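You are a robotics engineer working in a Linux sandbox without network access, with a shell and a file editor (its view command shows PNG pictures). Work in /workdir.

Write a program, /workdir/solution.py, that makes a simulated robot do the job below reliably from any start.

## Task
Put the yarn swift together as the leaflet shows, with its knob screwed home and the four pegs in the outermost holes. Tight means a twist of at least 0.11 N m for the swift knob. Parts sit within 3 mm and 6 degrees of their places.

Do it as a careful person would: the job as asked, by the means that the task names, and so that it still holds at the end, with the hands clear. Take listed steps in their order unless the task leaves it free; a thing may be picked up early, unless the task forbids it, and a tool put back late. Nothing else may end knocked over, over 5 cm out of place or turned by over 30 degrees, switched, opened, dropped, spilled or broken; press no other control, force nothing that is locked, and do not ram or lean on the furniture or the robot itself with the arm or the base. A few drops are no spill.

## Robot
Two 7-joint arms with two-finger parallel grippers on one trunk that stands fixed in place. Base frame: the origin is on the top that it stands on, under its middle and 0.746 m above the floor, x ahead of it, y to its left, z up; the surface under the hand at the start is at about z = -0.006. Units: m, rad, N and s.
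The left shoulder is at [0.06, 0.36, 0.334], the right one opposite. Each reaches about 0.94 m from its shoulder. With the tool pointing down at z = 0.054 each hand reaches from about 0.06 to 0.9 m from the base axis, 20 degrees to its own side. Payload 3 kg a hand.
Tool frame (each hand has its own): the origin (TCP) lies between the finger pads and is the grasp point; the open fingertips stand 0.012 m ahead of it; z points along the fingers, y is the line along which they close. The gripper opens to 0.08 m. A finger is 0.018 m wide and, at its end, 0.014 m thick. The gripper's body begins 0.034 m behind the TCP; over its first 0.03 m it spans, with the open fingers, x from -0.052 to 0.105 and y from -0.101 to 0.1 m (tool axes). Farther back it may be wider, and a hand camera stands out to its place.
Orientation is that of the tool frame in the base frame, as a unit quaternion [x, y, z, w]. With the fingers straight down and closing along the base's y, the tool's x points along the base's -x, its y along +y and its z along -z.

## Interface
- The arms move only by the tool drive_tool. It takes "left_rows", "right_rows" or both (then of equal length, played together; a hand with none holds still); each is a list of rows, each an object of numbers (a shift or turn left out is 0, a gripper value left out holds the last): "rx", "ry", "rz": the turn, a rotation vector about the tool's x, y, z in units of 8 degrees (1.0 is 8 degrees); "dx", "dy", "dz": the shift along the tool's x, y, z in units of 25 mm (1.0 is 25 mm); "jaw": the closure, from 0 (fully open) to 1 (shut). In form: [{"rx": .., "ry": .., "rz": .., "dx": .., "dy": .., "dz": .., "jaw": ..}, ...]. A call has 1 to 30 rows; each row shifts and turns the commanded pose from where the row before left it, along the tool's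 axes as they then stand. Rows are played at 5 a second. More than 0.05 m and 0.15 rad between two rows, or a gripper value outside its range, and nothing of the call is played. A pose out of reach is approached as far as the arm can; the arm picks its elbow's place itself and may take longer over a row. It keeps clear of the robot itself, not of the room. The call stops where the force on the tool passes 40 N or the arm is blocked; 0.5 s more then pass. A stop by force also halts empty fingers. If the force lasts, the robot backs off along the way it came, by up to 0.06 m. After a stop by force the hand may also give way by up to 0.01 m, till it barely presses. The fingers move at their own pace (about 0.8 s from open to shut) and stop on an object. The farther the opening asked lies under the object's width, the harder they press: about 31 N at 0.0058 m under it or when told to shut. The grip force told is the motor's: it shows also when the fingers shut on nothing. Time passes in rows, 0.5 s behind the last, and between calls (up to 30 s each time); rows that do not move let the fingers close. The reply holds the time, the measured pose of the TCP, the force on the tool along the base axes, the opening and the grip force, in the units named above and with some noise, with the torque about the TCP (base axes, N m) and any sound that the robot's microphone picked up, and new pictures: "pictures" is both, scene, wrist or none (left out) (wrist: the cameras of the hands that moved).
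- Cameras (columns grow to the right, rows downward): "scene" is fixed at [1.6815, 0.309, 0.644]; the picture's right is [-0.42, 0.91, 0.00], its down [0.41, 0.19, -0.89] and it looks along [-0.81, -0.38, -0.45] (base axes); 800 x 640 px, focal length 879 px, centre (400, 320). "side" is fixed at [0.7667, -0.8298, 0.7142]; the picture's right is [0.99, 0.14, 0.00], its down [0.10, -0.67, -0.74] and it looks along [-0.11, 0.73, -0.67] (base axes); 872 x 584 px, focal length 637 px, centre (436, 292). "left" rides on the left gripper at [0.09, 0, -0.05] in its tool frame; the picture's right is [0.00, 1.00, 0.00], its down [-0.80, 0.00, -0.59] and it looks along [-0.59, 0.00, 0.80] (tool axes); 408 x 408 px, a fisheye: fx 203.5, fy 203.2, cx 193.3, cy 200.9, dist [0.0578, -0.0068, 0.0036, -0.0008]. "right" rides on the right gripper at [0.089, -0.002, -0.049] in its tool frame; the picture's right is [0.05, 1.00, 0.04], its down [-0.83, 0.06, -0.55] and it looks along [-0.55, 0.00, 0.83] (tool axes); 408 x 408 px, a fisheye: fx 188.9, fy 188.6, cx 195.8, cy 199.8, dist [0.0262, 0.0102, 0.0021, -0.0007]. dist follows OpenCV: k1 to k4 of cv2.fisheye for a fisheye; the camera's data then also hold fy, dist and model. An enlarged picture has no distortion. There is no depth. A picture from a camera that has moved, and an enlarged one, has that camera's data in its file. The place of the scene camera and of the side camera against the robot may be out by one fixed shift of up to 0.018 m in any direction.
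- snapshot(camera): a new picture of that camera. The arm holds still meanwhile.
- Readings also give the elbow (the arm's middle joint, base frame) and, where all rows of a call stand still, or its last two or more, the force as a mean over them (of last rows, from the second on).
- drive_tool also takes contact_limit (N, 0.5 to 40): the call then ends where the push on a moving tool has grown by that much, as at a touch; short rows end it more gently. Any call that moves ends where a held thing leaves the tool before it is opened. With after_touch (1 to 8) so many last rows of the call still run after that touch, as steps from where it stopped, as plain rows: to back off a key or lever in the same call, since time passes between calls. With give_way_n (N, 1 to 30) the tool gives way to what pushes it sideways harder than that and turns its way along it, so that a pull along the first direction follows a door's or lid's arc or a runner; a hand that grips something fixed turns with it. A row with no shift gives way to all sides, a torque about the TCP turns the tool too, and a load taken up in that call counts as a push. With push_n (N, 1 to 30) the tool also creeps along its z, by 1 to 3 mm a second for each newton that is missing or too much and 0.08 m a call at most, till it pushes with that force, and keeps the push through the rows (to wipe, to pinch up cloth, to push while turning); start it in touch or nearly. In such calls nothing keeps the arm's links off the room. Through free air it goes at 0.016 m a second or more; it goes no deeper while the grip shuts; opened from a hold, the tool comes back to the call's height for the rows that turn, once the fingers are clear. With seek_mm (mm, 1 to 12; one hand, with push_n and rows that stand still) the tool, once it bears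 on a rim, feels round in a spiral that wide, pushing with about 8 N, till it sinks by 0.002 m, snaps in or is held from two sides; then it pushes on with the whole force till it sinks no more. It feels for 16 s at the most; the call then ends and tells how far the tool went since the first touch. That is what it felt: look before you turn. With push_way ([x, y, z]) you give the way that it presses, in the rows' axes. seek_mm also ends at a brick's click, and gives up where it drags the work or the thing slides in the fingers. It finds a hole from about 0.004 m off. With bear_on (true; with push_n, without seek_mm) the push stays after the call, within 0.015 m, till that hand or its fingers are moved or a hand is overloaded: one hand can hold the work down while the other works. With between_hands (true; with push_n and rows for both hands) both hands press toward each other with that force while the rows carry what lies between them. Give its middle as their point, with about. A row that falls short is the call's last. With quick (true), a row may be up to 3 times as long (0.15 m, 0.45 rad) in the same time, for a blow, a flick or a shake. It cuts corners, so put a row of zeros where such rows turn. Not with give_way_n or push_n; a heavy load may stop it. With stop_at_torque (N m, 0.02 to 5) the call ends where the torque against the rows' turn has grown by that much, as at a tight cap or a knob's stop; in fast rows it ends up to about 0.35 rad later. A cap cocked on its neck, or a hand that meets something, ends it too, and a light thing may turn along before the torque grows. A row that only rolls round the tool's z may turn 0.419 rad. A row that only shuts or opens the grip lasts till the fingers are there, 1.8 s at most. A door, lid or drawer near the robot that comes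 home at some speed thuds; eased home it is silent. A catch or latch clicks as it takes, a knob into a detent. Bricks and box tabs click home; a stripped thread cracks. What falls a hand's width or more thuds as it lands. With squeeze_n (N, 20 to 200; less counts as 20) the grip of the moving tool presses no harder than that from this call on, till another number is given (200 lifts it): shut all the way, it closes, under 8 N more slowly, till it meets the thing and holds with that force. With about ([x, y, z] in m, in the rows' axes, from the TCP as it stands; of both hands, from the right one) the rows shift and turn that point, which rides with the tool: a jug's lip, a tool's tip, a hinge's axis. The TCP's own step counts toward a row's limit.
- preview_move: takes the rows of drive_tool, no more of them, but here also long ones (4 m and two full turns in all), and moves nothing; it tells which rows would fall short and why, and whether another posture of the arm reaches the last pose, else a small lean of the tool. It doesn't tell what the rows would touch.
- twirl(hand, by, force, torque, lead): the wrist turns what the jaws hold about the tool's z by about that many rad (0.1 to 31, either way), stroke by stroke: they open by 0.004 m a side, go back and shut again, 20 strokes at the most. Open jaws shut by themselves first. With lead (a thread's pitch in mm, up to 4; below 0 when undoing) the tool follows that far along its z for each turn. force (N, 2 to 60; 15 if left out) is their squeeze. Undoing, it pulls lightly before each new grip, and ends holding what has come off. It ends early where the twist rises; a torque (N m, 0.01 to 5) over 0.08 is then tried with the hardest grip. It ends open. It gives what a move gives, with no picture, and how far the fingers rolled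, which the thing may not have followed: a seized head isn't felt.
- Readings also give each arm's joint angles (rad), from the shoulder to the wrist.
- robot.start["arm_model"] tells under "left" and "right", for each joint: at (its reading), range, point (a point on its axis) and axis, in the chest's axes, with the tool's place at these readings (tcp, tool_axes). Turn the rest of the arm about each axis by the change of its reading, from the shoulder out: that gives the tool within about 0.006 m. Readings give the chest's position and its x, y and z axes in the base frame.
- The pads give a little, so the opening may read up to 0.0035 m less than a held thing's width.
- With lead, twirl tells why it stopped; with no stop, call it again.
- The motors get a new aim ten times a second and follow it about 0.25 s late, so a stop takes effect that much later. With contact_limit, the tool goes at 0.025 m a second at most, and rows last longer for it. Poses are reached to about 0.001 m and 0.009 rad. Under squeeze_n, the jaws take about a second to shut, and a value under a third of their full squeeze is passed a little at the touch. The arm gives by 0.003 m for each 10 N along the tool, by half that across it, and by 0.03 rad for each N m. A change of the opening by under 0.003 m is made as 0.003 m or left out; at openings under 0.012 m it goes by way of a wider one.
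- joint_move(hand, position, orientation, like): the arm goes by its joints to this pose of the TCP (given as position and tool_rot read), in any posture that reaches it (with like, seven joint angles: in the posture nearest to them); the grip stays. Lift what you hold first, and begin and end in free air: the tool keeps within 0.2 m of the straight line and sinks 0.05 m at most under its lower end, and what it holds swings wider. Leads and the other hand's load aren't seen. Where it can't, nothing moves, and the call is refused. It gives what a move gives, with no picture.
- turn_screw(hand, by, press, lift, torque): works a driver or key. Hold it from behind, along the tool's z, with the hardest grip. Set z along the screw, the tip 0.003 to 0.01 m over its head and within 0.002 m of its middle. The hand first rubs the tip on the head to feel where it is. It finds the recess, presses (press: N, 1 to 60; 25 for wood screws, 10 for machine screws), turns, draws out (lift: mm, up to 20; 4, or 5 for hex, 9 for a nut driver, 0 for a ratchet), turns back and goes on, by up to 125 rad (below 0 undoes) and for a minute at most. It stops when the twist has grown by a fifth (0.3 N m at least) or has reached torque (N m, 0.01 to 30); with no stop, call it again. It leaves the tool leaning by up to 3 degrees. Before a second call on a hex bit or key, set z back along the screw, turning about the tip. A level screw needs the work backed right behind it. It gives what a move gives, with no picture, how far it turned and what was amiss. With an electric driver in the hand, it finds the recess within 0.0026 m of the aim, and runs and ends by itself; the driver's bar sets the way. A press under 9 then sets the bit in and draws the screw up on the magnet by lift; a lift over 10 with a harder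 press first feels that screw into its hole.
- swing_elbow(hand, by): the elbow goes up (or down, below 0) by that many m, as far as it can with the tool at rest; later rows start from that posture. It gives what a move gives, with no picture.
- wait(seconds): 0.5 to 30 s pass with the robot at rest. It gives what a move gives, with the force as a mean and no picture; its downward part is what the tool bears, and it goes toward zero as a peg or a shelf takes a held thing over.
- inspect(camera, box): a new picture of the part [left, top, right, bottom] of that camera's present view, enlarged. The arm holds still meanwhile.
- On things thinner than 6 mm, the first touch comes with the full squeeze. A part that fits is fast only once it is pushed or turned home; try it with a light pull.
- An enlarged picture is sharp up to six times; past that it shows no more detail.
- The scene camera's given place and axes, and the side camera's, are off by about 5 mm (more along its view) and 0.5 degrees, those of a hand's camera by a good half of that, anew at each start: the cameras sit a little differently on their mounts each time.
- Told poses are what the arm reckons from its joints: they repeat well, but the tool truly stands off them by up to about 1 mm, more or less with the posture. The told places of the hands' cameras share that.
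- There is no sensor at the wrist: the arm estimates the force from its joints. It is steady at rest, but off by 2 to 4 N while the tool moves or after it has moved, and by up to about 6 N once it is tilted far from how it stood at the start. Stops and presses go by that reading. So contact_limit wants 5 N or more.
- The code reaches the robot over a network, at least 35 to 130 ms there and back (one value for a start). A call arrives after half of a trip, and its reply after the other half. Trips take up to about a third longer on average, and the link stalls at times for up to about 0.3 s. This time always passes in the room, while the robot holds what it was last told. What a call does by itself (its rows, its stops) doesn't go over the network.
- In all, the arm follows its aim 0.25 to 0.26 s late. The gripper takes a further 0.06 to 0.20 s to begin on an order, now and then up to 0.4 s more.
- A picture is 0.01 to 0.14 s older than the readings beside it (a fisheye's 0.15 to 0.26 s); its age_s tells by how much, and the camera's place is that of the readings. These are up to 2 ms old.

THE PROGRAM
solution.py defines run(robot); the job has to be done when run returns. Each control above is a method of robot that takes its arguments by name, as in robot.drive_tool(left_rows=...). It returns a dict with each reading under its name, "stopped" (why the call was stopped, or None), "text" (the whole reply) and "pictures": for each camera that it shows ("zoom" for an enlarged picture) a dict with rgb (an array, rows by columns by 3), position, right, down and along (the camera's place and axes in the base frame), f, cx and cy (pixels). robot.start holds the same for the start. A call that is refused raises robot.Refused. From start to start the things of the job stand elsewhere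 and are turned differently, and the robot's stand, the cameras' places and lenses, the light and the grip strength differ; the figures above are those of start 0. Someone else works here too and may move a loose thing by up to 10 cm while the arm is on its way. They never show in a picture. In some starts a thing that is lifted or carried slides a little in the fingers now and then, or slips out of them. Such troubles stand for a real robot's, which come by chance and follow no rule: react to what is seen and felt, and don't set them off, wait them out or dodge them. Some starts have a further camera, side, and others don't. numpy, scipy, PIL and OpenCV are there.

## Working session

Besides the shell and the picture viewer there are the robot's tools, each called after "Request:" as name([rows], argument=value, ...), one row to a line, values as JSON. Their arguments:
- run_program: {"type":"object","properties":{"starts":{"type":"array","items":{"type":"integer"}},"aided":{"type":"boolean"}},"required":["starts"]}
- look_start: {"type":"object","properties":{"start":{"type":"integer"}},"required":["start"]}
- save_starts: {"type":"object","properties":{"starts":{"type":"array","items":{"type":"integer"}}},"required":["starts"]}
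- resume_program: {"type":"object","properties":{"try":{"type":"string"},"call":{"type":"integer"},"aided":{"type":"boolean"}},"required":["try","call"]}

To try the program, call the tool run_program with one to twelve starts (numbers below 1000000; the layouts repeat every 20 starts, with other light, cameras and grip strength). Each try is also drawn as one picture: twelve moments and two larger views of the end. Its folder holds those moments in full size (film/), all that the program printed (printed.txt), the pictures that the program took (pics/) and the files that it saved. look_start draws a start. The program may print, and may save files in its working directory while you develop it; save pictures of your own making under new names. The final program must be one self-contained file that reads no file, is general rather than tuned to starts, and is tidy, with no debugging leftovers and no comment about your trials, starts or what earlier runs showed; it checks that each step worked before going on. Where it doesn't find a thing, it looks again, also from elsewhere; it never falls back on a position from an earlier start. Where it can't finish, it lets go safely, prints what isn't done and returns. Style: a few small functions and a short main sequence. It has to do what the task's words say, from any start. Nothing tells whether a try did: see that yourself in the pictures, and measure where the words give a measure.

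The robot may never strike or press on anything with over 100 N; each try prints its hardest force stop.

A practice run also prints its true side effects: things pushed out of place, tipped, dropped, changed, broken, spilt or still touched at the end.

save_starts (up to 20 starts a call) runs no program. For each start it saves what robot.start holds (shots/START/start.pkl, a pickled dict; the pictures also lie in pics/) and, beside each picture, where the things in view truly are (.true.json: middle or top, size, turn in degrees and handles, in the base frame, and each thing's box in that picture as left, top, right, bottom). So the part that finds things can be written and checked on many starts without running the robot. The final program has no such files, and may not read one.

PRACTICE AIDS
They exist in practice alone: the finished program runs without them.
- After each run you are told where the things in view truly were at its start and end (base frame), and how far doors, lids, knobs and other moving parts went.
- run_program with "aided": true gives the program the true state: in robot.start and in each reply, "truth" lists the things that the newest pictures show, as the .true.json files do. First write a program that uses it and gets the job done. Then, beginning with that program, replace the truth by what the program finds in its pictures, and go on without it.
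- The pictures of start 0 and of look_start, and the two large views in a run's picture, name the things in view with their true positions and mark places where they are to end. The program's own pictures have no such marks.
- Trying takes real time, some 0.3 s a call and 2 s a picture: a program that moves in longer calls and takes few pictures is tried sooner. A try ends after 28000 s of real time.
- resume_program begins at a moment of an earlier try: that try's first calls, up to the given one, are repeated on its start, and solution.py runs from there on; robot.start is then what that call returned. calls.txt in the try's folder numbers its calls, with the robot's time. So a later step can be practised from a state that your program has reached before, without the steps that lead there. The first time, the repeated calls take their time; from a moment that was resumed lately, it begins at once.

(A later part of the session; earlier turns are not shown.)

```bash
cd /workdir && cat src/65_look.py src/70_plan.py
```

```text
# ---------------------------------------------------------------- keeping track of things

SLIDE = np.array([3, 3, 0.5]) * MM
SPIN = np.array([0.1, 0.1, 4]) * DEG
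TWIRLED = np.array([1, 1, 15]) * DEG
ROLLS = {"spacer": (90,), "ring": (90,), "knob": (55, 90, 170), "peg": (89,)}


def measure(bench, part, views, shifts=3 * MM, turns=5 * DEG):
    """Correct a part's pose by pictures; False if it is not about where it was."""
    found = best_fit(fit(part, views, bench.others(part), share * shifts, share * turns)
                     for share in (0.4, 1, 1, 2))
    if found.support > 0.52:
        part.pose = found.part.pose
    return found.support > 0.52


def is_seen(bench, part, views):
    return fit(part, views, bench.others(part), 1.5 * MM, 1.5 * DEG).support > 0.45


def lay_down(bench, part, views):
    """Take a loose part to lie flat if the pictures agree, and never below the floor."""
    floor = bench.obstacles().floor
    level = part.at(turn_about(part.centre, swing(part.axes[:, 2], Z)) @ part.pose)
    level.pose = above(level.pose, (floor(level.cloud) - level.cloud[:, 2]).max())
    flat = fit(level, views, bench.others(part), SLIDE, SPIN)
    if flat.support > fit(part, views, bench.others(part), MM, DEG).support - 0.04:
        part.pose = flat.part.pose
    part.pose = above(part.pose, (floor(part.cloud) - part.cloud[:, 2]).max(initial=0))


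def survey(bench, stations, height=0.38, spin=0.0):
    """Overlapping pictures of the board and its surroundings, and whole pictures."""
    tiles, wholes = [], []
    for hand, along in itertools.product(bench.hands, stations):
        point = apply(bench.board.pose, along * X)
        if hand is bench.nearest_hand(point) or norm((point - hand.shoulder)[:2]) < 0.86:
            go_to_view(bench, hand, point, height, spin)
            tiles += [hand.look(point + side * bench.board.axes[:, 1], 0.18) for side in (-0.12, 0.12)]
            wholes.append(hand.look())
    return tiles, wholes


def calibrate_on_foot(bench, hand, foot):
    """Refine a camera's mount, and the kit's size and height, by views all round the foot."""
    views = []
    for spin in (-90 * DEG, 0, 90 * DEG):
        go_to_view(bench, hand, foot.point(SPINDLE_TOP * Z), 0.08, spin)
        views += hand.look_at(foot, 0.006)
    found = best_fit(fit(foot, views, bench.others(foot), stretch=0.02, mount=(0.4 * MM, 0.3 * DEG))
                     for _ in range(6))
    if found.support < 0.65:
        raise Trouble("the spindle foot is not where it was")
    hand.mount = found.correction @ hand.mount
    foot.pose, foot.scale = found.part.pose, found.part.scale
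    bench.board.pose[2, 3], bench.board.scale = foot.pose[2, 3], foot.scale


def find_workplace(bench, spin):
    """Find the board, the leaflet behind it and the spindle foot on it; the foot."""
    scene = bench.robot.snapshot(camera="scene")["pictures"]["scene"]
    bench.board = find_board(View(scene, camera_pose(scene), np.eye(4)), shift(0.65 * X))
    hand = bench.nearest_hand(bench.board.centre)
    go_to_view(bench, hand, bench.board.centre, 0.45, spin)
    bench.board = board = find_board(hand.look(), bench.board.pose)
    tiles, wholes = survey(bench, (-0.2, 0, 0.2), 0.38, spin)
    leaflet = find_leaflet(board, wholes)
    feet = [fit(found.part, tiles, stretch=0.02) for height in (-6 * MM, 6 * MM) for found in
            search([resting(FOOT, 0, board.scale)], tiles, [], above(board.pose, height), (0.2, 0.17))[:2]]
    if leaflet.support < 0.55 or best_fit(feet).support < 0.4:
        raise Trouble("the leaflet or the spindle foot cannot be seen")
    if board.local(leaflet.part.centre)[1] < 0:
        board.pose = board.pose @ turn(np.pi * Z)
    bench.things = [leaflet.part, best_fit(feet).part]
    return bench.things[-1]


def get_bearings(bench, spin):
    """Calibrate both hand cameras and find the work."""
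    for hand in bench.hands:
        hand.drive(above(hand.aim, 0.4 - hand.aim[2, 3]) @ turn(spin * Z))
        hand.rest()
        if not hand.calibrate_on_pads():
            raise Trouble(f"the {hand.side} camera does not make out its fingers")
    foot = find_workplace(bench, spin)
    for hand in reversed(bench.hands):
        calibrate_on_foot(bench, hand, foot)
    bench.swift = [foot]


def locate_board(bench, views):
    """Fit the board's outline, and place the peg rack that is part of it."""
    board = best_fit(fit(bench.board, views, bench.things, np.array([reach, reach, 0]) * MM, 1.5 * DEG * Z)
                     for reach in (3, 6, 6, 12, 12)).part
    rack = Part(RACK, board.pose @ shift(RACK_ON_BOARD * board.scale * MM), board.scale)
    bench.board, bench.things = board, bench.others(*bench.loose(RACK)) + [rack]


def level_move(before, after, turning=True):
    """The move in the plane of the board that takes a part from one pose to another."""
    yaw = turning * wrap(heading(after.axes[:, 0]) - heading(before.axes[:, 0]), np.pi)
    return shift((after.centre - before.centre) * [1, 1, 0]) @ turn_about(before.centre, yaw * Z)


def locate_swift(bench, views):
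    """Find the swift anew, by its topmost bar, if it is not where it was."""
    bar = bench.mounted(*BARS)[-1]
    if is_seen(bench, bar, views):
        return
    found = search([resting(bar.kind, 0, bar.scale)], views, bench.loose(LEAFLET, RACK),
                   above(bench.board.pose, bar.kind.seat * bar.scale * MM))
    if not found or found[0].support < 0.45:
        raise Trouble("the swift cannot be found")
    change = level_move(bar, found[0].part)
    for part in bench.swift:
        part.pose = change @ part.pose


def missing_kinds(bench):
    kinds = [CROSS, LOWER_ARM, UPPER_ARM, SPACER, RING, KNOB, PEG]
    return [kind for kind in kinds
            for _ in range((4 if kind is PEG else 1) - sum(part.kind is kind for part in bench.things))]


def find_upright(bench, kind, views):
    found = search([resting(kind, 0, bench.board.scale)], views, bench.things, bench.board.pose)
    return found[0].part if found and found[0].support > 0.56 else None


def find_fallen(bench, kind, views):
    """Look closely at the places where a part may lie on any of its sides."""
    rolls = (0, *ROLLS.get(kind.name, (90, 180, 270)))
    models = [resting(kind, roll * DEG, bench.board.scale) for roll in rolls]
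    for guess, *_ in search(models, views, bench.things, above(bench.board.pose, -3 * MM))[:3]:
        hand, size, close = bench.nearest_hand(guess.centre), guess.shape.size * MM, []
        for spin in (-35 * DEG, 35 * DEG):
            go_to_view(bench, hand, guess.centre, 0.2 + size / 3, spin)
            close.append(hand.look(guess.centre, size / 2 + 0.02))
        floor = shift([*guess.centre[:2], bench.obstacles().floor(guess.centre)])
        spun = [model.at(floor @ turn(yaw * DEG * Z) @ model.pose)
                for model in models for yaw in range(0, 360, 20)]
        found = best_fit([fit(part, close, bench.things, turns=10 * DEG) for part in [guess] + spun]
                         + search(models, close, bench.things, floor, (size, size)))
        if found.support > 0.6:
            return found.part
    return None


def find_on_swift(bench, kind, _):
    """Look closely for a part that is due next, in its seat or caught above it."""
    for seat in open_seats(bench, kind) if kind is bench.due else ():
        guesses = [Part(kind, above(pose_of(seat), height), bench.board.scale) for height in (0, *seat.ledges)]
        hand = bench.nearest_hand(guesses[0].centre)
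        go_to_view(bench, hand, guesses[0].centre, 0.17)
        views = hand.look_at(guesses[0], 0.02)
        found = best_fit(fit(guess, views, bench.things, turns=turns)
                         for guess in guesses for turns in (SPIN, TWIRLED))
        if found.support > 0.65:
            return found.part
    return None


def take_stock(bench):
    """Look over the bench, from more sides if need be, until every part is accounted for."""
    views = []
    for height, spin in ((0.38, 0), (0.32, 50 * DEG), (0.32, -50 * DEG)):
        tiles, wholes = survey(bench, (-0.33, -0.11, 0.1, 0.3), height, spin)
        if not views:
            locate_board(bench, wholes)
            locate_swift(bench, tiles)
            for part in bench.loose(*STACK, PEG) + bench.mounted(PEG):
                if not bench.holder(part) and not is_seen(bench, part, tiles):
                    bench.forget(part)
        views += tiles
        for find in (find_upright, find_on_swift, find_fallen):
            for kind in missing_kinds(bench):
                if part := find(bench, kind, views):
                    lay_down(bench, part, views)
                    bench.things.append(part)
        if not missing_kinds(bench):
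            return
    raise Trouble(f"the {missing_kinds(bench)[0].name} cannot be found")


# ---------------------------------------------------------------- choosing a grasp

Plan = namedtuple("Plan", "cost hand grip")
NO_PLAN = Plan(np.inf, None, None)
Seat = namedtuple("Seat", "place anchor ledges", defaults=(None, ()))
STANDOFF = 0.07
HOVER = 0.035


def seat_of(bench, kind, hole=0):
    """Where a part belongs: its pose in the frame of the part that it is placed by, and the
    heights above that at which it may catch."""
    foot, size = bench.swift[0], bench.board.scale * MM
    ledges = [height * size for height in kind.ledges]
    across = turn((kind in (CROSS, UPPER_ARM)) * np.pi / 2 * Z)
    arms = bench.mounted(*ARMS)
    if kind is PEG and len(arms) == 2:
        place = np.array([OUTER_HOLE * (-1) ** (hole // 2), 0, PEG.seat - LOWER_ARM.seat])
        return Seat(shift(place * size), arms[hole % 2], ledges)
    if kind is UPPER_ARM and arms:
        return Seat(across, arms[0], ledges)
    return Seat(shift(kind.seat * size * Z) @ across, foot, ledges)


def pose_of(seat):
    return seat.anchor.pose @ seat.place if seat.anchor else seat.place


def open_seats(bench, kind):
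    """The seat for a kind of part; for a peg the empty holes, the farthest from the rack first."""
    seats = [seat_of(bench, kind, hole) for hole in range(4 if kind is PEG else 1)]
    seats.sort(key=lambda seat: -distance(pose_of(seat), bench.loose(RACK)[0].pose))
    return [seat for seat in seats
            if all(distance(peg.pose, pose_of(seat)) > 0.06 for peg in bench.mounted(PEG))]


def hover_height(seat):
    return max(seat.ledges, default=0) + HOVER


def jaw_gap(part):
    return (part.kind.width * part.scale + 13) * MM


def is_fallen(part):
    return part.kind not in BARS and part.axes[2, 2] < 0.8


def grasp_frames(part, floor):
    """Upright frames at a part's grasp points, in its own frame, each with its cost."""
    for x, z, cost in part.kind.grips:
        if not is_fallen(part):
            yield shift(np.array([x, 0, z]) * part.scale * MM), cost
            continue
        point = part.point([x, 0, z])
        point[2] = max(point[2], floor(point) + 16.5 * MM)
        for yaw in heading(part.axes[:, 2]) + np.array([0, np.pi]):
            yield inv(part.pose) @ shift(point) @ turn(yaw * Z), cost


def holds(part, floor):
    """Tool poses on a part, in its frame, each with what speaks against it; the best first."""
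    boxes = np.concatenate([hand_boxes(jaw_gap(part)), CAMERA_BOXES])
    options = []
    for (frame, cost), pitch in itertools.product(grasp_frames(part, floor), range(-60, 61, 15)):
        hold = frame @ turn(pitch * DEG * Y) @ POINT_DOWN
        if box_distance(part.at(inv(hold)).cloud / MM, boxes).min() > 2:
            options.append((cost + (pitch / 30) ** 2, hold))
    return sorted(options, key=lambda option: option[0])


def suits_mounting(part, hold):
    """A part has to be held from above, near its middle, and the knob along its axis."""
    return hold[2, 2] < -np.cos((3 if part.kind is KNOB else 65) * DEG) and abs(hold[0, 3]) < 0.11


def approach_cost(hand, tool, gap, rise, obstacles, limit):
    """How tight it is to bring the hand straight down to a pose; infinite above the limit."""
    tools = [shift(height * Z) @ tool for height in np.linspace(0, rise, 4)]
    room = np.inf
    for pose in tools:
        room = min(room, obstacles.hand_room(pose, gap)) if hand.arm.may_reach(pose) else 0
        if room < 1.2 * MM or 12 * MM / (room + 3 * MM) > limit:
            return np.inf
    postures = [hand.arm.solve(pose) for pose in (tools[0], tools[-1])]
    if any(joints is None for joints in postures) or obstacles.arm_room(hand.arm, postures[0]) < 0.015:
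        return np.inf
    twist = abs(postures[0][6] - hand.arm.limits[6].mean())
    strain = 0.1 / (min(map(hand.arm.room, postures)) + 0.04) + 0.05 * twist
    return 12 * MM / (room + 3 * MM) + strain + sum(is_like(tool, pose) for pose in hand.mishaps)


def best_spin(hand, part, hold, rise, obstacles, limit):
    """Among the turns that leave a part alike, the one that suits a hold best, and its cost."""
    best, period = (np.inf, np.eye(4)), part.kind.period or 15 * DEG
    for angle in np.arange(0, 2 * np.pi - 1e-6, period):
        spin = turn(angle * Z)
        cost = approach_cost(hand, part.pose @ spin @ hold, jaw_gap(part), rise, obstacles, limit)
        if cost < limit:
            best, limit = (cost, spin), cost
    return best


def plan_transfer(hands, part, seat, obstacles, limit=12.0):
    """The best way to take a part so that it can be lowered into a seat, or NO_PLAN."""
    def placing(hand, hold, limit):
        if seat.anchor and not suits_mounting(part, hold):
            return np.inf
        return best_spin(hand, part.at(pose_of(seat)), hold, hover_height(seat), obstacles, limit)[0]

    best = NO_PLAN
    for hand in hands:
        if hand.load is part:
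            return Plan(0, hand, hand.grip) if placing(hand, hand.grip, limit) < limit else NO_PLAN
    if obstacles.covers(part):
        return NO_PLAN
    for (cost, hold), hand in itertools.product(holds(part, obstacles.floor), hands):
        if cost > limit - 0.6:
            break
        taking, spin = best_spin(hand, part, hold, STANDOFF, obstacles, limit - cost - 0.3)
        if taking < limit and (total := cost + taking + placing(hand, hold, limit - cost - taking)) < limit:
            best, limit = Plan(total, hand, spin @ hold), total
    return best


def taker(bench, part, things):
    """A hand that could pick a part up from among those things, or None."""
    return plan_transfer(bench.hands, part, Seat(part.pose), Obstacles(bench.board, things)).hand


def moved_swift(bench, offset, angle):
    """The parts of the swift as they would be with it shifted and its arms turned."""
    turning = turn_about(bench.swift[0].centre, angle * Z)
    return [part.at(shift(offset) @ (turning @ part.pose if part.kind in (*ARMS, PEG) else part.pose))
            for part in bench.swift]


def arm_to_move_by(bench, offset, angle):
    """A mounted arm by which the swift can be moved so, with its place afterwards; or None."""
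    for arm, moved in zip(bench.swift, moved_swift(bench, offset, angle)):
        seat = Seat(moved.pose)
        if arm.kind in ARMS and plan_transfer(bench.hands, arm, seat, bench.obstacles(arm)) is not NO_PLAN:
            return arm, seat
    return None


def way_to_uncover(bench, part):
    """The least shift of the swift and turn of its arms that lets a hand at a part, or None."""
    def room(offset, angle):
        cloud = np.vstack([other.cloud for other in moved_swift(bench, offset, angle)])
        return around.tree.query(cloud)[0].min()

    around = bench.obstacles(*bench.swift)
    moves = itertools.product(np.arange(-4, 5) * 45, (-80, -40, 0, 40), (-45, -22, 0, 22, 45))
    for along, across, degrees in sorted(moves, key=norm)[1:]:
        offset, angle = bench.board.axes @ [along, across, 0] * MM, degrees * DEG
        if (np.all(abs(bench.board.local(bench.swift[0].centre + offset))[:2] < [290, 55])
                and all(room(share * offset, share * angle) > min(0.012, 0.9 * room(0 * offset, 0))
                        for share in (1, 0.75, 0.5, 0.25))
                and taker(bench, part, bench.others(part, *bench.swift) + moved_swift(bench, offset, angle))
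                and arm_to_move_by(bench, offset, angle)):
            return offset, angle
    return None


def parts_to_come(bench, kind):
    """The parts that are still to be mounted before one of this kind, as they will sit."""
    earlier = itertools.takewhile(lambda other: other is not kind, STACK[len(bench.swift):])
    return [Part(other, pose_of(seat_of(bench, other)), bench.board.scale) for other in earlier]


def is_handy(bench, part, pose):
    """Whether a part at that pose is out of the swift's way and can be mounted in its turn."""
    to_come = parts_to_come(bench, part.kind)
    gone = bench.loose(*(other.kind for other in to_come))
    obstacles = Obstacles(bench.board, bench.others(part, *gone) + to_come)
    if min(Obstacles(bench.board, to_come).lift_rooms(part.at(pose))) < 6 * MM:
        return False
    return any(plan_transfer(bench.hands, part.at(pose), seat, obstacles, 7.0) is not NO_PLAN
               for seat in open_seats(bench, part.kind))


def free_spots(bench, part, hand):
    """Poses in which a part could lie on the board, the roomiest and easiest for a hand first."""
    crowd = Obstacles(bench.board, bench.others(part) + parts_to_come(bench, RING))
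    lying = resting(part.kind, 89 * DEG * (part.kind is PEG), part.scale).pose
    yaws = range(0, 360 if is_fallen(part) or part.kind is PEG else 180 if part.kind in BARS else 1, 30)
    spots = []
    for along, across, yaw in itertools.product(np.arange(-8, 9) * 0.04, np.arange(-4, 5) * 0.028, yaws):
        spot = part.at(bench.board.pose @ shift([along, across, 0]) @ turn(yaw * DEG * Z) @ lying)
        room = crowd.part_room(spot.at(above(spot.pose, 3 * MM)))
        if room > 0.015 and np.mean(crowd.floor(spot.cloud) < bench.board.pose[2, 3] - MM) < 0.2:
            strain = (norm((spot.centre - hand.shoulder)[:2]) - 0.52) ** 2
            spots.append((strain - min(crowd.lift_rooms(spot)) + RANDOM.uniform(0, 0.01), spot.pose))
    return [pose for _, pose in sorted(spots, key=lambda spot: spot[0])]


def spot_aside(bench, part, hand):
    """A free spot that a part can be moved to and mounted from, or None.

    A fallen knob or spacer that cannot be stood up is let go leaning, to topple that way."""
    spots, obstacles = free_spots(bench, part, hand)[:120], bench.obstacles(part)
    for lean in (0, 30, 110) if is_fallen(part) and part.kind is not PEG else (0,):
        for pose in spots:
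            seat = Seat(pose @ resting(part.kind, lean * DEG, part.scale).pose)
            if plan_transfer(bench.hands, part, seat, obstacles) is not NO_PLAN and is_handy(bench, part, pose):
                return seat
    return None
```

```bash
cd /workdir && cat src/80_moves.py src/90_job.py
```

```text
# ---------------------------------------------------------------- handling parts

TOUCH = 7


def confirm(bench, hand, part):
    """Measure a part from where the hand is; the pictures. A loose part that is gone is forgotten."""
    hand.rest()
    views = hand.look_at(part, 0.008)
    if not measure(bench, part, views):
        if part not in bench.swift:
            bench.forget(part)
        raise Trouble(f"the {part.kind.name} is not where it was")
    return views


def approach(bench, part, seat):
    """Bring a hand over a part and measure it there; the plan for taking it, or NO_PLAN."""
    plan = plan_transfer(bench.hands, part, seat, bench.obstacles(part))
    for _ in range(4):
        if plan is NO_PLAN or plan.hand.load:
            return plan
        hand = plan.hand
        bench.travel(hand, above(part.pose @ plan.grip, STANDOFF))
        lay_down(bench, part, confirm(bench, hand, part))
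        grasp, obstacles = part.pose @ plan.grip, bench.obstacles(part)
        if approach_cost(hand, grasp, jaw_gap(part), STANDOFF, obstacles, np.inf) == np.inf:
            plan = plan_transfer(bench.hands, part, seat, obstacles)
        elif distance(above(grasp, STANDOFF), hand.aim) < 0.008:
            return plan
    return NO_PLAN


def reach_for(part, plan):
    """Lower the open fingers round a part."""
    hand, grasp = plan.hand, part.pose @ plan.grip
    hand.set_gap(jaw_gap(part))
    hand.drive(shift(0.05 * unit(Z - grasp[2, 1] * grasp[:3, 1])) @ grasp)
    hand.drive(grasp, 0.025, contact_limit=TOUCH)
    if distance(hand.tool, grasp) > 2.5 * MM:
        raise Trouble(f"the fingers met something beside the {part.kind.name}")


def take(bench, part, plan):
    """Grip a part, once the camera has seen that it is still between the fingers."""
    hand = plan.hand
    reach_for(part, plan)
    confirm(bench, hand, part)
    hand.set_gap(0)
    if abs(hand.gap - part.kind.width * part.scale * MM) > 3.5 * MM:
        raise Trouble(f"the fingers missed the {part.kind.name}")
    hand.load, hand.grip, hand.source = part, plan.grip, hand.aim


def let_go(hand, rise):
    hand.set_gap(hand.gap + 0.012)
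    hand.load = None
    hand.drive(above(hand.aim, rise), 0.08)
    hand.rest()


def put_back(bench, hand):
    """Set the load down by touch where it was taken from."""
    part = hand.load
    bench.travel(hand, above(hand.source, LIFT))
    hand.drive(hand.source, 0.02, contact_limit=TOUCH)
    let_go(hand, LIFT)
    bench.forget(part)


def check_load(bench, hand):
    part = hand.load
    if hand.gap < 0.6 * part.kind.width * MM:
        hand.load = None
        bench.forget(part)
        raise Trouble(f"the {part.kind.name} slipped out of the fingers")


def measure_load(bench, hand):
    """Measure how the held part sits in the fingers."""
    hand.rest()
    check_load(bench, hand)
    part = hand.load
    views = hand.look_at(part)
    if not measure(bench, part, views):
        views = hand.look_at(part, 0.025)
        slides = (shift(RANDOM.normal(0, 6 * MM, 3) * [1, 0, 1]) @ turn(RANDOM.normal(0, 12 * DEG) * Y)
                  for _ in range(60))
        part.pose = best_fit(fit(part.at(hand.tool @ slide @ inv(hand.grip)), views)
                             for slide in slides).part.pose
        if not measure(bench, part, views):
            put_back(bench, hand)
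            raise Trouble(f"the {part.kind.name} sat badly in the fingers")
    hand.grip = inv(part.pose) @ views[0].tool


def measure_swift(bench, hand, part, shifts=SLIDE, turns=SPIN):
    """Measure one part of the swift, and move the others along with it."""
    before = part.at(part.pose)
    if not measure(bench, part, hand.look_at(part), shifts, turns):
        return False
    for other in bench.swift:
        if other is not part:
            turning = part.kind is FOOT or part.kind in ARMS and other.kind in (*ARMS, PEG)
            other.pose = level_move(before, part, turning) @ other.pose
    return True


def review_swift(bench):
    """Measure the arms, and how the feet are turned under them, from above; the hand that did."""
    foot, cross, arm = bench.mounted(FOOT, CROSS, LOWER_ARM)
    hand = bench.nearest_hand(foot.centre)
    go_to_view(bench, hand, foot.centre, 0.3)
    in_place = measure_swift(bench, hand, arm)
    views, others = [hand.look(foot.point(20 * Z), 0.12)], bench.others(foot, cross)
    feet = best_fit(fit(foot.at(foot.pose @ turn(yaw * DEG * Z)), views, others, SLIDE, SPIN)
                    for yaw in range(-40, 41, 5))
    if not in_place or feet.support < 0.52:
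        raise Trouble("the swift is not where it was")
    cross.pose, foot.pose = level_move(foot, feet.part) @ cross.pose, feet.part.pose
    return hand


def tool_at_seat(hand, seat):
    """The nearest tool pose at which the load is in its seat."""
    period = hand.load.kind.period
    twist = heading((inv(pose_of(seat)) @ hand.load.pose)[:3, 0])
    return pose_of(seat) @ turn((twist - wrap(twist, period) if period else twist) * Z) @ hand.grip


def carry(bench, hand, seat):
    """Lift the load, bring it over a seat, and measure both there."""
    part, height = hand.load, hover_height(seat)
    if distance(hand.aim, hand.source) < 0.01:
        hand.drive(above(hand.aim, LIFT), 0.06)
    check_load(bench, hand)
    cost, spin = best_spin(hand, part.at(pose_of(seat)), hand.grip, height, bench.obstacles(part), np.inf)
    if cost == np.inf:
        raise Trouble(f"the {part.kind.name} cannot be put there as it is held")
    hover = above(pose_of(seat) @ spin @ hand.grip, height)
    if part.kind in BARS and seat.anchor:
        hover = hover @ shift(0.045 * np.sign(hover[:3, 1] @ (hand.shoulder - hover[:3, 3])) * Y)
    bench.travel(hand, hover)
    measure_load(bench, hand)
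    if seat.anchor and not measure_swift(bench, hand, seat.anchor):
        raise Trouble("the swift is not where it was")
    hand.drive(above(tool_at_seat(hand, seat), height - 0.015))


def wiggle_past(hand, seat, ledge, misses):
    goal = tool_at_seat(hand, seat)
    hand.drive(above(goal, ledge + 3 * MM), 0.025, contact_limit=TOUCH)
    hand.drive(above(goal, max(ledge - 4 * MM, 0)), 0.002, (0.7 + 0.3 * misses) * MM, contact_limit=TOUCH)


def height_over(seat, part):
    return part.pose[2, 3] - pose_of(seat)[2, 3]


def lower_past(bench, hand, seat, ledge):
    """Lower the load past a height at which it may catch; while it does, ease off and aim anew."""
    for misses in range(6):
        wiggle_past(hand, seat, ledge, misses)
        measure_load(bench, hand)
        if height_over(seat, hand.load) < max(ledge - 2 * MM, 1.3 * MM):
            return
        hand.drive(above(hand.aim, 4 * MM))
        hand.rest()
        measure_swift(bench, hand, seat.anchor)
        hand.drive(above(tool_at_seat(hand, seat), height_over(seat, hand.load)), 0.005)
    raise Trouble(f"the {hand.load.kind.name} keeps catching")


def twist_down(hand, seat, depth):
    """Twist a peg to and fro down its snug hole. As the arms tip under it, the hand goes
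    that far past the seat and comes back."""
    goal, hole = tool_at_seat(hand, seat), pose_of(seat)[:3, 3]
    heights = np.arange(hand.aim[2, 3] - goal[2, 3], -depth, -0.3 * MM)
    hand.follow([turn_about(hole, 10 * DEG * np.sin(row * np.pi / 4) * Z) @ above(goal, height)
                 for row, height in enumerate(heights)], contact_limit=10)
    hand.drive(above(goal, max(hand.aim[2, 3] - goal[2, 3], 0)), 0.01)
    hand.rest()


def press_home(bench, hand, seat):
    """Press a peg in until the camera sees its shoulder on the arm."""
    peg, mouth = hand.load, seat.ledges[0]
    wiggle_past(hand, seat, mouth, 0)
    for misses in range(4):
        twist_down(hand, seat, (12 + 2 * misses) * peg.scale * MM)
        check_load(bench, hand)
        views, tipped = hand.look_at(peg), seat.anchor.at(seat.anchor.pose)
        measure(bench, peg, views)
        hand.grip = inv(peg.pose) @ views[0].tool
        tipped = best_fit(fit(tipped, views, [peg], reach * MM) for reach in (2, 4, 8)).part
        proud = (inv(tipped.pose @ seat.place) @ peg.pose)[2, 3]
        if proud < 1.5 * MM:
            return
        if proud > mouth - 2 * MM:
            hand.drive(above(tool_at_seat(hand, seat), mouth + 0.01), 0.02)
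            raise Trouble("the peg missed its hole")


def put_in(bench, hand, seat):
    if not seat.anchor:
        hand.drive(tool_at_seat(hand, seat), 0.012, contact_limit=TOUCH)
        hand.rest()
    elif hand.load.kind is PEG:
        press_home(bench, hand, seat)
    else:
        for ledge in (*seat.ledges, 0):
            lower_past(bench, hand, seat, ledge)
        if hand.load.kind is KNOB:
            hand.twirl(7)


def is_stuck(part, seat):
    return part.kind is PEG and distance(part.pose, pose_of(seat)) < 0.014


def transfer(bench, part, seat):
    """Take a part, put it in a seat and measure it there; False if that is out of reach."""
    plan = approach(bench, part, seat)
    if plan is NO_PLAN:
        return False
    hand = plan.hand
    if not hand.load:
        take(bench, part, plan)
    if not is_stuck(part, seat):
        carry(bench, hand, seat)
    put_in(bench, hand, seat)
    let_go(hand, max(hover_height(seat), STANDOFF))
    if seat.anchor:
        measure_swift(bench, hand, seat.anchor)
    if not measure(bench, part, hand.look_at(part), turns=TWIRLED if part.kind is KNOB else 5 * DEG):
        bench.forget(part)
        raise Trouble(f"the {part.kind.name} did not stay where it was put")
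    return True


def move_swift(bench, offset, angle):
    """Grip a mounted arm, and so slide the swift over the board and turn its arms."""
    handle = arm_to_move_by(bench, offset, angle)
    if not handle or (plan := approach(bench, *handle)) is NO_PLAN:
        raise Trouble("no hand can get at the arms")
    hand, arm = plan.hand, handle[0]
    reach_for(arm, plan)
    hand.set_gap(0)
    hand.follow([shift(share * offset) @ turn_about(arm.centre, share * angle * Z) @ hand.aim
                 for share in np.linspace(0, 1, 30)], contact_limit=15)
    for part, moved in zip(bench.swift, moved_swift(bench, offset, angle)):
        part.pose = moved.pose
    let_go(hand, LIFT)
    review_swift(bench)


def draw_nearer(bench, bar):
    """Hook an open finger behind a bar that lies too far off, near one end, and pull it in."""
    def way(hand, x, yaw, pitch):
        frame = shift(bar.point([x, 0, 19])) @ turn((heading(bar.axes[:, 0]) + yaw * DEG) * Z)
        pull = shift(0.05 * np.sign(bar.local(hand.shoulder)[1]) * bar.axes[:, 1] * [1, 1, 0])
        return [place @ turn(share * pitch * DEG * Y) @ POINT_DOWN
                for place, share in ((frame, 1), (pull @ frame, 0.75))]

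    def cost(option):
        return sum(approach_cost(option[0], tool, OPEN, HOVER, obstacles, np.inf) for tool in way(*option))

    end, obstacles = bar.shape.bounds[1, 0] - 43, bench.obstacles(bar)
    yaws = (-145, -140, -40, -35, 35, 40, 140, 145)
    best = min(itertools.product(bench.hands, (-end, end), yaws, np.arange(-45, 46, 2.5)), key=cost)
    hand = best[0]
    if cost(best) == np.inf:
        raise Trouble(f"no hand can get at the {bar.kind.name}")
    bench.travel(hand, above(way(*best)[0], STANDOFF))
    hand.set_gap(OPEN)
    lay_down(bench, bar, confirm(bench, hand, bar))
    all(hand.drive(tool, 0.025, contact_limit=TOUCH) for tool in way(*best))
    let_go(hand, STANDOFF)
    bench.forget(bar)


# ---------------------------------------------------------------- the job

TIGHT = 0.17


def is_seated(part, seat):
    error = inv(pose_of(seat)) @ part.pose
    if part.kind is KNOB:
        return norm(error[:2, 3]) < 5 * MM and abs(error[2, 3]) < 12 * MM
    twist = wrap(heading(error[:3, 0]), np.pi) if part.kind in BARS else 0
    return (norm(error[:2, 3]) < 2.7 * MM and -3 * MM < error[2, 3] < 2.3 * MM
            and error[2, 2] > np.cos(4 * DEG) and abs(twist) < 4 * DEG)


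def get_at(bench, part):
    """The hand that can take a part, once a far bar is drawn in or the swift is moved off it."""
    if hand := bench.holder(part) or taker(bench, part, bench.others(part)):
        return hand
    if part.kind in BARS and not taker(bench, part, []):
        draw_nearer(bench, part)
        raise Trouble(f"the {part.kind.name} had to be drawn nearer")
    if bench.mounted(*ARMS) and (way := way_to_uncover(bench, part)):
        move_swift(bench, *way)
    return taker(bench, part, bench.others(part))


def move_aside(bench, part):
    """Move a part to a spot that it can be mounted from, if a hand can."""
    hand = get_at(bench, part)
    spot = hand and spot_aside(bench, part, hand)
    return spot and transfer(bench, part, spot)


def make_way(bench):
    """Move the parts that would be under the swift or out of reach when their turn comes."""
    for part in sorted(bench.loose(*STACK, PEG), key=lambda part: not bench.holder(part)):
        if bench.holder(part) and part.kind is bench.due:
            return
        if bench.holder(part) or not is_handy(bench, part, part.pose):
            move_aside(bench, part)


def mount_next(bench):
    """Put a part of the kind that is due into its seat; False if no hand can."""
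    def effort(part, seat):
        return 0 if is_stuck(part, seat) else plan_transfer(bench.hands, part, seat, bench.obstacles(part)).cost

    kind, seats, parts = bench.due, open_seats(bench, bench.due), bench.next_parts()
    for seat in sorted(seats, key=lambda seat: not any(is_stuck(part, seat) for part in parts)):
        part = min(parts, key=lambda part: effort(part, seat))
        if part.kind is kind and (is_seated(part, seat) or transfer(bench, part, seat)):
            if not is_seated(part, seat):
                raise Trouble(f"the {kind.name} does not sit right")
            bench.swift.append(part)
            return True
    return False


def run_down(bench, hand):
    """Twirl the knob down its thread until it is felt and seen to bear on the ring."""
    foot, knob = bench.mounted(FOOT, KNOB)
    grasp = shift(-knob.centre) @ hand.aim
    for _ in range(10):
        at_seat = hand.twirl(10)
        hand.rest()
        if not measure_swift(bench, hand, knob, 2 * MM, TWIRLED):
            raise Trouble("the knob is not where it was")
        wound = rotvec_of(inv(grasp) @ hand.aim)[2]
        hand.drive(shift(knob.centre) @ grasp @ turn(wrap(wound, KNOB.period) * Z))
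        if at_seat and foot.local(knob.pose[:3, 3])[2] < KNOB_HOME + 2:
            return
    raise Trouble("the knob does not run down its thread")


def twist_knob(hand):
    """Turn the knob on a little, bearing down so that the feet stay; the twist that it took."""
    height = hand.tool[2, 3]
    hand.set_gap(0)
    hand.play([{}] * 6 + [{"rz": 0.5 / 8}] * 10, push_n=5)
    loaded = hand.reading("moment")[2]
    hand.set_gap(hand.gap + 0.012)
    twist, hand.aim = loaded - hand.reading("moment")[2], hand.tool
    hand.drive(above(hand.aim, height - hand.aim[2, 3]))
    return twist


def screw_home(bench):
    """Run the knob down, then tighten it until the twist has read high enough three times."""
    arm, knob = bench.mounted(UPPER_ARM, KNOB)
    plan = approach(bench, knob, seat_of(bench, KNOB))
    if plan is NO_PLAN:
        raise Trouble("the knob cannot be reached")
    reach_for(knob, plan)
    run_down(bench, plan.hand)
    twists = []
    while sum(twist >= TIGHT for twist in twists) < 3:
        if len(twists) == 20:
            raise Trouble("the knob does not get tight")
        twists.append(twist_knob(plan.hand))
    bench.tight = True
    let_go(plan.hand, STANDOFF)
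    measure_swift(bench, plan.hand, arm, turns=TWIRLED)


def check_result(bench):
    """See that the knob and all pegs are in their places, and line the arms up with the feet."""
    foot, arm = bench.mounted(FOOT, LOWER_ARM)
    for _ in range(3):
        hand = review_swift(bench)
        for part in bench.mounted(KNOB, PEG):
            if not is_seen(bench, part, hand.look_at(part)):
                raise Trouble(f"a {part.kind.name} has left its place")
        askew = wrap(heading(foot.axes[:, 0]) - heading(arm.axes[:, 0]), np.pi)
        if abs(askew) < 2.5 * DEG:
            return
        move_swift(bench, np.zeros(3), askew)
    raise Trouble("the arms do not stay in line with the feet")


def assemble(bench, attempt):
    if not bench.swift:
        get_bearings(bench, 0.4 * np.sin(2 * attempt))
    take_stock(bench)
    while len(bench.mounted(PEG)) < 4:
        if bench.due in BARS:
            make_way(bench)
        if bench.due is PEG and not bench.tight:
            screw_home(bench)
        if not (mount_next(bench) or move_aside(bench, bench.next_parts()[0]) and mount_next(bench)):
            raise Trouble(f"no hand can bring the {bench.due.name} to its place")
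    check_result(bench)


def back_off(bench):
    """Draw the hands up from the work, leaving behind anything but a known load."""
    for hand in bench.hands:
        hand.rest()
        hand.mishaps.append(hand.aim)
        with suppress(Trouble):
            if hand.load:
                check_load(bench, hand)
        if hand.aim[2, 3] < 0.2:
            if not hand.load:
                hand.set_gap(hand.gap + 0.012)
            hand.drive(above(hand.aim, LIFT), 0.06)


def finish(bench):
    """Put back what is still held, or else set it down below, and take the hands away."""
    for hand in bench.hands:
        with suppress(Trouble):
            if hand.load:
                put_back(bench, hand)
        with suppress(Trouble):
            bench.park(hand)
        if hand.load:
            hand.drive(above(hand.aim, -hand.aim[2, 3]), 0.025, contact_limit=TOUCH)
            let_go(hand, 0.25)


def run(robot):
    bench = Bench(robot)
    for attempt in range(12):
        try:
            assemble(bench, attempt)
            print("The swift is assembled, with its knob tight and four pegs in the outer holes.")
            break
        except Trouble as trouble:
            print(f"Looking again, as {trouble}.")
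            back_off(bench)
    else:
        undone = [kind.name for kind in STACK[max(len(bench.swift), 1):]]
        undone += ["tightening"] * (not bench.tight) + ["peg"] * (4 - len(bench.mounted(PEG)))
        print("Not done:", ", ".join(undone or ["the last check"]))
    finish(bench)
```

```bash
cd /workdir && cat t18.py && echo ---- && cat t12.py && echo ---- && cat tail_log.py && echo ---- && cat tail_dev.py && echo ---- && cat g.sh ed.py build.py lib.py
```

```text
from t12 import *
import t12,lib
lib.transfer=transfer; lib.draw_nearer=fake_draw
def fake_move(b,offset,angle):
    for p,m in zip(b.swift,moved_swift(b,offset,angle)): p.pose=m.pose
    out.append(f'MV{(offset@b.board.axes/MM)[:2].round()} {angle/DEG:.0f}')
lib.move_swift=fake_move
kind=K[sys.argv[1]]; roll=float(sys.argv[2]); n=int(sys.argv[3])
for s in map(int,sys.argv[4:]):
  rg=np.random.default_rng(s)
  for k in range(n):
    b=bench_of(s); out.clear(); t=time.time()
    while b.due is not kind:
        p=b.loose(b.due)[0]; p.pose=pose_of(seat_of(b,b.due)); b.swift.append(p)
    if kind is PEG:
        for _ in range(rg.integers(4)):
            p=b.loose(PEG)[0]; p.pose=pose_of(open_seats(b,PEG)[0]); b.swift.append(p)
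    p=b.loose(kind)[0]; a,c=p.centre,pose_of(open_seats(b,kind)[0])[:3,3]; ob=b.obstacles(p)
    while True:
        q=a+(c-a)*np.clip(rg.uniform(-0.3,1.2),0,1)+rg.normal(0,0.05,3); q[2]=ob.floor(q)
        p.pose=shift(q)@turn(rg.uniform(0,6.3)*Z)@resting(kind,roll*DEG,p.scale).pose
        if ob.part_room(p.at(above(p.pose,0.003 if kind is not KNOB else 0.008)))>0.001: break
    d=b.swift[0].local(p.centre)[:2].round(); ok=False
    try: ok=mount_next(b,p) or move_aside(b,p) and mount_next(b,p)
    except TypeError:
        b.next_parts=lambda:[p]
        try: ok=mount_next(b) or move_aside(b,p) and (is_fallen(p) and kind is not PEG and f'lean {np.arccos(p.pose[2,2])/DEG:.0f}' or mount_next(b))
        except Trouble as e: out.append(str(e))
    if not ok and kind is PEG:
        sp=free_spots(b,p,taker(b,p,b.others(p)) or b.hands[0]); ob=b.obstacles(p); A=[plan_transfer(b.hands,p,Seat(x),ob) for x in sp[:120:4]]; B=[min((plan_transfer(b.hands,p.at(x),q,ob) for q in open_seats(b,PEG)),key=lambda z:z.cost) for x in sp[:120:4]]
        f=lambda z:'-' if z is NO_PLAN else z.hand.side[0]
        print('   pegs',len(b.mounted(PEG)),len(sp),'\n   ',''.join(map(f,A)),'\n   ',''.join(map(f,B)),min(z.cost for z in B),plan_transfer(b.hands,p,Seat(p.pose),ob).cost)
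    print(s,ok,d,b.board.local(q)[:2].round(),'|'.join(o for o in out if 'NONE' not in o),round(time.time()-t),flush=True)
----
from lib import *
import lib
L=pickle.load(open('layouts.pkl','rb'))
K={k.name:k for k in (FOOT,CROSS,SPACER,LOWER_ARM,UPPER_ARM,RING,KNOB,PEG,RACK,BOARD,LEAFLET)}
class R: pass
def bench_of(s):
    r=R(); r.start=pickle.load(open(f'shots/{s}/start.pkl','rb')); b=Bench(r)
    P=[Part(K[n],p.copy(),sc) for n,p,sc in L[s]]; b.board=P[0]; b.things=P[1:]; b.swift=[p for p in P if p.kind is FOOT]
    b.board.pose[2,3]=b.swift[0].pose[2,3]
    for p in b.things[2:]: p.pose=shift((b.obstacles().floor(p.cloud)-p.cloud[:,2]).max(initial=0)*Z)@p.pose
    return b
out=[]
def transfer(b,part,seat):
    plan=plan_transfer(b.hands,part,seat,b.obstacles(part))
    if plan is NO_PLAN: out.append(part.kind.name[:2]+' NONE'); return False
    g=plan.grip; pitch=np.arccos(-g[2,2].clip(-1,1))/DEG
    out.append(f"{part.kind.name[:2] if seat.anchor else '>'+part.kind.name[:2].upper()} {plan.hand.side[0]}{plan.cost:.1f}"+(f" x{abs(g[0,3])/MM:.0f}" if part.kind in BARS else '')+(f" p{pitch:.0f}" if pitch>1 else ''))
    part.pose=pose_of(seat); return True
def fake_draw(b,bar):
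    h=b.nearest_hand(bar.centre); sx=np.sign(bar.local(h.shoulder)[0]); sy=np.sign(bar.local(h.shoulder)[1])
    bar.pose=turn_about(bar.point([-86*sx,0,0]),sx*sy*0.042/0.2*Z)@bar.pose; out.append('DRAW')
if __name__=='__main__':
  lib.transfer=transfer; lib.take_stock=lib.check_result=lambda b:None; lib.screw_home=lambda b:setattr(b,'tight',True); lib.draw_nearer=fake_draw
  for s in map(int,sys.argv[1:]):
    b=bench_of(s); out.clear(); t=time.time()
    for a in range(4):
        try: assemble(b,a); break
        except Trouble as e: out.append(str(e))
    print(s,'|'.join(out),round(time.time()-t),flush=True)
----
import pickle as _pickle, time as _time
np.set_printoptions(suppress=True,linewidth=200)
LOG=[]; _NV=[0]
def _show(p): return f"{p.kind.name} {(p.pose[:3,3]/MM).round(1)} tilt {(p.pose[:2,2]/DEG).round(1)} yaw {heading(p.pose[:3,0])/DEG:.1f}"
def _delta(a,b): return f"d {((b[:3,3]-a[:3,3])/MM).round(2)} r {(rotvec_of(b@inv(a))/DEG).round(2)}"
_measure=measure; _best_fit=best_fit; _last=[None]
def best_fit(fits):
    _last[0]=_best_fit(fits); return _last[0]
def measure(bench,part,views,*a,**k):
    before=part.pose; ok=_measure(bench,part,views,*a,**k); f=_last[0]
    print(f'  #{len(LOG)} measure {ok} {f.support:.2f}',_show(f.part),_delta(before,f.part.pose))
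    LOG.append(dict(kind=part.kind.name,scale=part.scale,before=before,after=f.part.pose,support=f.support,args=a,views=[v.number for v in views],others=[(o.kind.name,o.pose,o.scale) for o in bench.others(part)]))
    return ok
_look=Hand.look; VIEWS=[]
def look(self,*a,**k):
    v=_look(self,*a,**k); v.number=len(VIEWS)
    VIEWS.append(({k:x for k,x in v.picture.items() if k!='rgb'},v.tool,v.mount,self.gap,self.side)); return v
Hand.look=look
_drive=Hand.drive
def drive(self,goal,*a,**k):
    ok=_drive(self,goal,*a,**k)
    print(f"  t{self.reply['time_s']} drive {self.side} {ok} {(goal[:3,3]/MM).round()} {_delta(goal,self.tool)} F {self.reading('wrist_force')} gap {self.gap/MM:.1f} {self.reply['stopped'] or ''} {self.reply.get('sound') or ''}")
    return ok
Hand.drive=drive
_jump=Hand.jump
def jump(self,goal,*a):
    _jump(self,goal,*a)
    print(f"  t{self.reply['time_s']} jump {self.side} {(goal[:3,3]/MM).round()} yaw {heading(-goal[:3,0])/DEG:.0f} lean {np.arccos(min(1,-goal[2,2]))/DEG:.0f} gap {self.gap/MM:.1f} dq {abs(self.arm.solve(goal)-self.reading('joint angles')).max():.2f}")
Hand.jump=jump
_set_gap=Hand.set_gap
def set_gap(self,g,*a,**k):
    _set_gap(self,g,*a,**k); print(f"  t{self.reply['time_s']} gap {g/MM:.1f} -> {self.gap/MM:.1f} grip {self.reading('grasp_force')} F {self.reading('wrist_force')} {self.reply['stopped'] or ''}")
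Hand.set_gap=set_gap
def dump():
    _pickle.dump((LOG,VIEWS),open('log.pkl','wb')); print('\n'*3000)
----
import traceback as _tb
def _wrap(name,fmt):
    f=globals()[name]
    def g(*a,**k):
        t=_time.process_time(); print('>>',name,*[x.kind.name if isinstance(x,Part) else x.name for x in a if isinstance(x,(Part,Kind))])
        r=f(*a,**k)
        if fmt: print('<<',name,fmt(r,*a),f'cpu {_time.process_time()-t:.1f}')
        return r
    globals()[name]=g
_pl=lambda r,*a: 'NO_PLAN' if r is NO_PLAN else f'{r.hand.side} {r.cost:.1f} {(r.grip[:3,3]/MM).round()} pitch {np.arccos(-r.grip[2,2].clip(-1,1))/DEG:.0f}'
for _n,_f in dict(approach=_pl,take_stock=None,find_workplace=lambda r,*a:_show(r)+f' {r.scale:.3f}',calibrate_on_foot=lambda r,b,h,f:f'{_last[0].support:.2f} {_delta(np.eye(4),_last[0].correction)} {_show(f)} {f.scale:.4f}',
    locate_board=lambda r,b,v:f'{_last[0].support:.2f} '+_show(b.board),spot_aside=lambda r,*a:r and (r.place[:3,3]/MM).round(),transfer=lambda r,b,p,s:f'{r} {_show(p)} off {(inv(pose_of(s))@p.pose)[:3,3].round(4)/MM}',
    draw_nearer=None,press_home=lambda r,b,h,s:f'{_last[0].support:.2f} {_show(_last[0].part)} off {(inv(_last[0].part.pose@s.place)@h.load.pose)[:3,3].round(4)/MM}',find_on_swift=lambda r,*a:r and _show(r),twist_knob=lambda r,*a:round(r,2),screw_home=None,check_result=None,find_fallen=lambda r,*a:r and _show(r),
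    search=lambda r,*a:' | '.join(f'{f.support:.2f} {_show(f.part)}' for f in r[:2]),find_leaflet=lambda r,*a:f'{r.support:.2f} {_show(r.part)}').items(): _wrap(_n,_f)
_twirl=Hand.twirl
def twirl(self,*a):
    r=_twirl(self,*a); print(f"  t{self.reply['time_s']} twirl {r} rolled {self.reply.get('fingers rolled')} strokes {self.reply.get('strokes')} {self.reply['stopped']}"); return r
Hand.twirl=twirl
def wiggle_past(h,s,l,m,_f=wiggle_past):
    print(f'  ledge {l/MM:.0f} miss {m}'); return _f(h,s,l,m)
def follow(self,poses,_f=Hand.follow,**k):
    r=_f(self,poses,**k)
    if k.get('contact_limit')==10: print(f"  t{self.reply['time_s']} press {r} {_delta(poses[-1],self.tool)} F {self.reading('wrist_force')} {self.reply['stopped'] or ''}")
    return r
Hand.follow=follow
def is_seen(bench,part,views,_f=is_seen):
    r=_f(bench,part,views); print('  seen',r,part.kind.name,round(fit(part,views,bench.others(part),1.5*MM,1.5*DEG).support,2)); return r
def _truth(robot):
    for t in robot.snapshot(camera='scene').get('truth',[]): print('TRUTH',t['name'],t['centre'],t.get('yaw'),t.get('tilt'))
def back_off(bench,_f=back_off):
    _f(bench); _truth(bench.robot)
def rest(self,_f=Hand.rest):
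    _f(self)
    if self.reply['time_s']>2400: raise RuntimeError('too long')
Hand.rest=rest
_run=run
def run(robot):
    try: _run(robot)
    except Exception: print('CRASH'); _tb.print_exc(file=__import__('sys').stdout)
    _truth(robot); print('CPU',_time.process_time()); dump()
----
#!/bin/bash
# usage: g.sh RUN
for d in runs/$1_start*; do echo "== $d"; grep -e 'Looking again' -e CRASH -e 'Not done' -e 'miss [1-9]' -e 'measure False' $d/printed.txt | cut -c1-130 | uniq -c | head -${2:-14}; echo "   twists" $(grep '<< twist_knob' $d/printed.txt | cut -d' ' -f3); done
def sub(f,a,b,n=1):
    s=open(f).read(); assert s.count(a)>=1,(f,a); assert n==0 or s.count(a)==1,('many',f,a); open(f,'w').write(s.replace(a,b))
def between(f,a,b,new):
    s=open(f).read(); i=s.index(a); j=s.index(b,i+1) if b else len(s); open(f,'w').write(s[:i]+new+s[j:])
import glob,sys
def source(): return ''.join(open(f).read() for f in sorted(glob.glob('/workdir/src/*.py')))
if __name__=='__main__':
    s=source()
    for t in sys.argv[1:]: s+='\n\n'+open(t).read()
    open('/workdir/solution.py','w').write(s)
    compile(s,'solution.py','exec'); print(len(s.splitlines()),'lines')
import glob,pickle,time,sys
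for _f in sorted(glob.glob('/workdir/src/*.py')): exec(compile(open(_f).read(),_f,'exec'))
from mont import mont
from truth import truth
np.set_printoptions(suppress=True,linewidth=200)
def draw(parts,view,k=2,camera=None,im=None,col=(255,255,0),others=()):
    if im is None: im=cv2.resize(view.picture['rgb'][...,::-1],None,fx=k,fy=k,interpolation=cv2.INTER_CUBIC)
    camera=view.camera if camera is None else camera
    for part in parts:
        P=part.point(part.shape.points[part.outline(camera[:3,3],[*view.blockers,*others])])
        uv,ok=project(view.picture,camera,P)
        for u in uv[ok]: cv2.circle(im,tuple((((u+.5)*k-.5)*16).astype(int).tolist()),20,col,-1,cv2.LINE_AA,4)
    return im
KINDS={'spindle foot':FOOT,'cross foot':CROSS,'turned spacer':SPACER,'nylon ring':RING,'swift knob':KNOB,'skein peg':PEG}
def true_part(t,scale):
    k=KINDS.get(t['name'])
    if t['name']=='swift arm': k=LOWER_ARM if t['tilt']<90 else UPPER_ARM
    if k is None: return None
    return Part(k,shift(t['centre'])@turn(Z*t['yaw']*DEG)@shift(-k.shape.bounds.mean(0)*scale*MM),scale)
def true_parts(T):
    sc=[t['size'][0]/0.8 for t in T if 'board' in t['name']][0]
    return [p for p in (true_part(t,sc) for t in T) if p]
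def show(p): return f"{p.kind.name} pos {(p.pose[:3,3]/MM).round(1)} tilt {(p.pose[:2,2]/DEG).round(1)} yaw {heading(p.pose[:3,0])/DEG:.1f} sc {p.scale:.4f}"
def load_survey(s):
    d=pickle.load(open(sorted(glob.glob(f'runs/01[01]_start{s}/survey.pkl'))[-1],'rb'))
    mk=lambda p,t,m,side: View(p,t,m,[Part(Kind('hand',Solid(hand_boxes(0.08))),t)])
    return [mk(*v) for v in d['views']],[mk(*v) for v in d['whole']],d['board'],d['start']
```

```bash
cd /workdir && cp -r src src_031 && (timeout 500 python t18.py spacer 90 3 0 2 4 6 > o1.txt 2>&1 & timeout 500 python t18.py spacer 90 3 8 10 12 14 > o2.txt 2>&1; wait; cat o1.txt o2.txt)
```

```text
0 True [ -83. -179.] [ -81. -145.] sp r5.1 p45 0
0 True [ -34. -266.] [ -31. -231.] sp r4.6 p45 0
0 None [ -99. -139.] [ -97. -105.]  0
2 True [54. 69.] [-52. -35.] >SP r4.5 p105|sp r3.0 p30 19
2 True [-85.  88.] [ 86. -55.] >SP r3.4 p75|sp r2.8 p15 6
2 None [ 81. 154.] [ -79. -120.]  0
4 True [70. 52.] [72. 86.] >SP l2.6 p90|sp r2.5 27
4 True [-114. -124.] [-112.  -90.] >SP r1.8 p90|sp r2.5 p15 27
4 None [ 56. -63.] [ 57. -28.]  0
6 True [220.  29.] [-219.    6.] sp r4.3 p45 0
6 True [443.  52.] [-441.  -16.] sp r3.7 p45 0
6 True [256.  57.] [-254.  -22.] sp r4.4 p45 0
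8 None [384. -10.] [-383.   45.]  1
8 True [250. -69.] [-249.  104.] sp r4.1 p45 1
8 True [302. -34.] [-301.   69.] sp l3.8 p45 0
10 True [-210.  -73.] [-207.  -40.] sp r5.4 p45 0
10 True [-62. -77.] [-60. -43.] sp r4.5 p45 0
10 True [-331.  -50.] [-329.  -17.] sp r3.9 p45 0
12 True [-251.  -26.] [-249.    7.] sp r4.6 p45 1
12 True [-401.  -32.] [-399.    1.] sp r4.2 p45 1
12 None [-402.  -97.] [-399.  -64.]  0
14 None [ 64. -54.] [-63.  88.]  0
14 True [156. -45.] [-155.   78.] >SP r1.7 p90|sp l2.3 34
14 True [177.   4.] [-176.   30.] sp l4.4 p45 1
```

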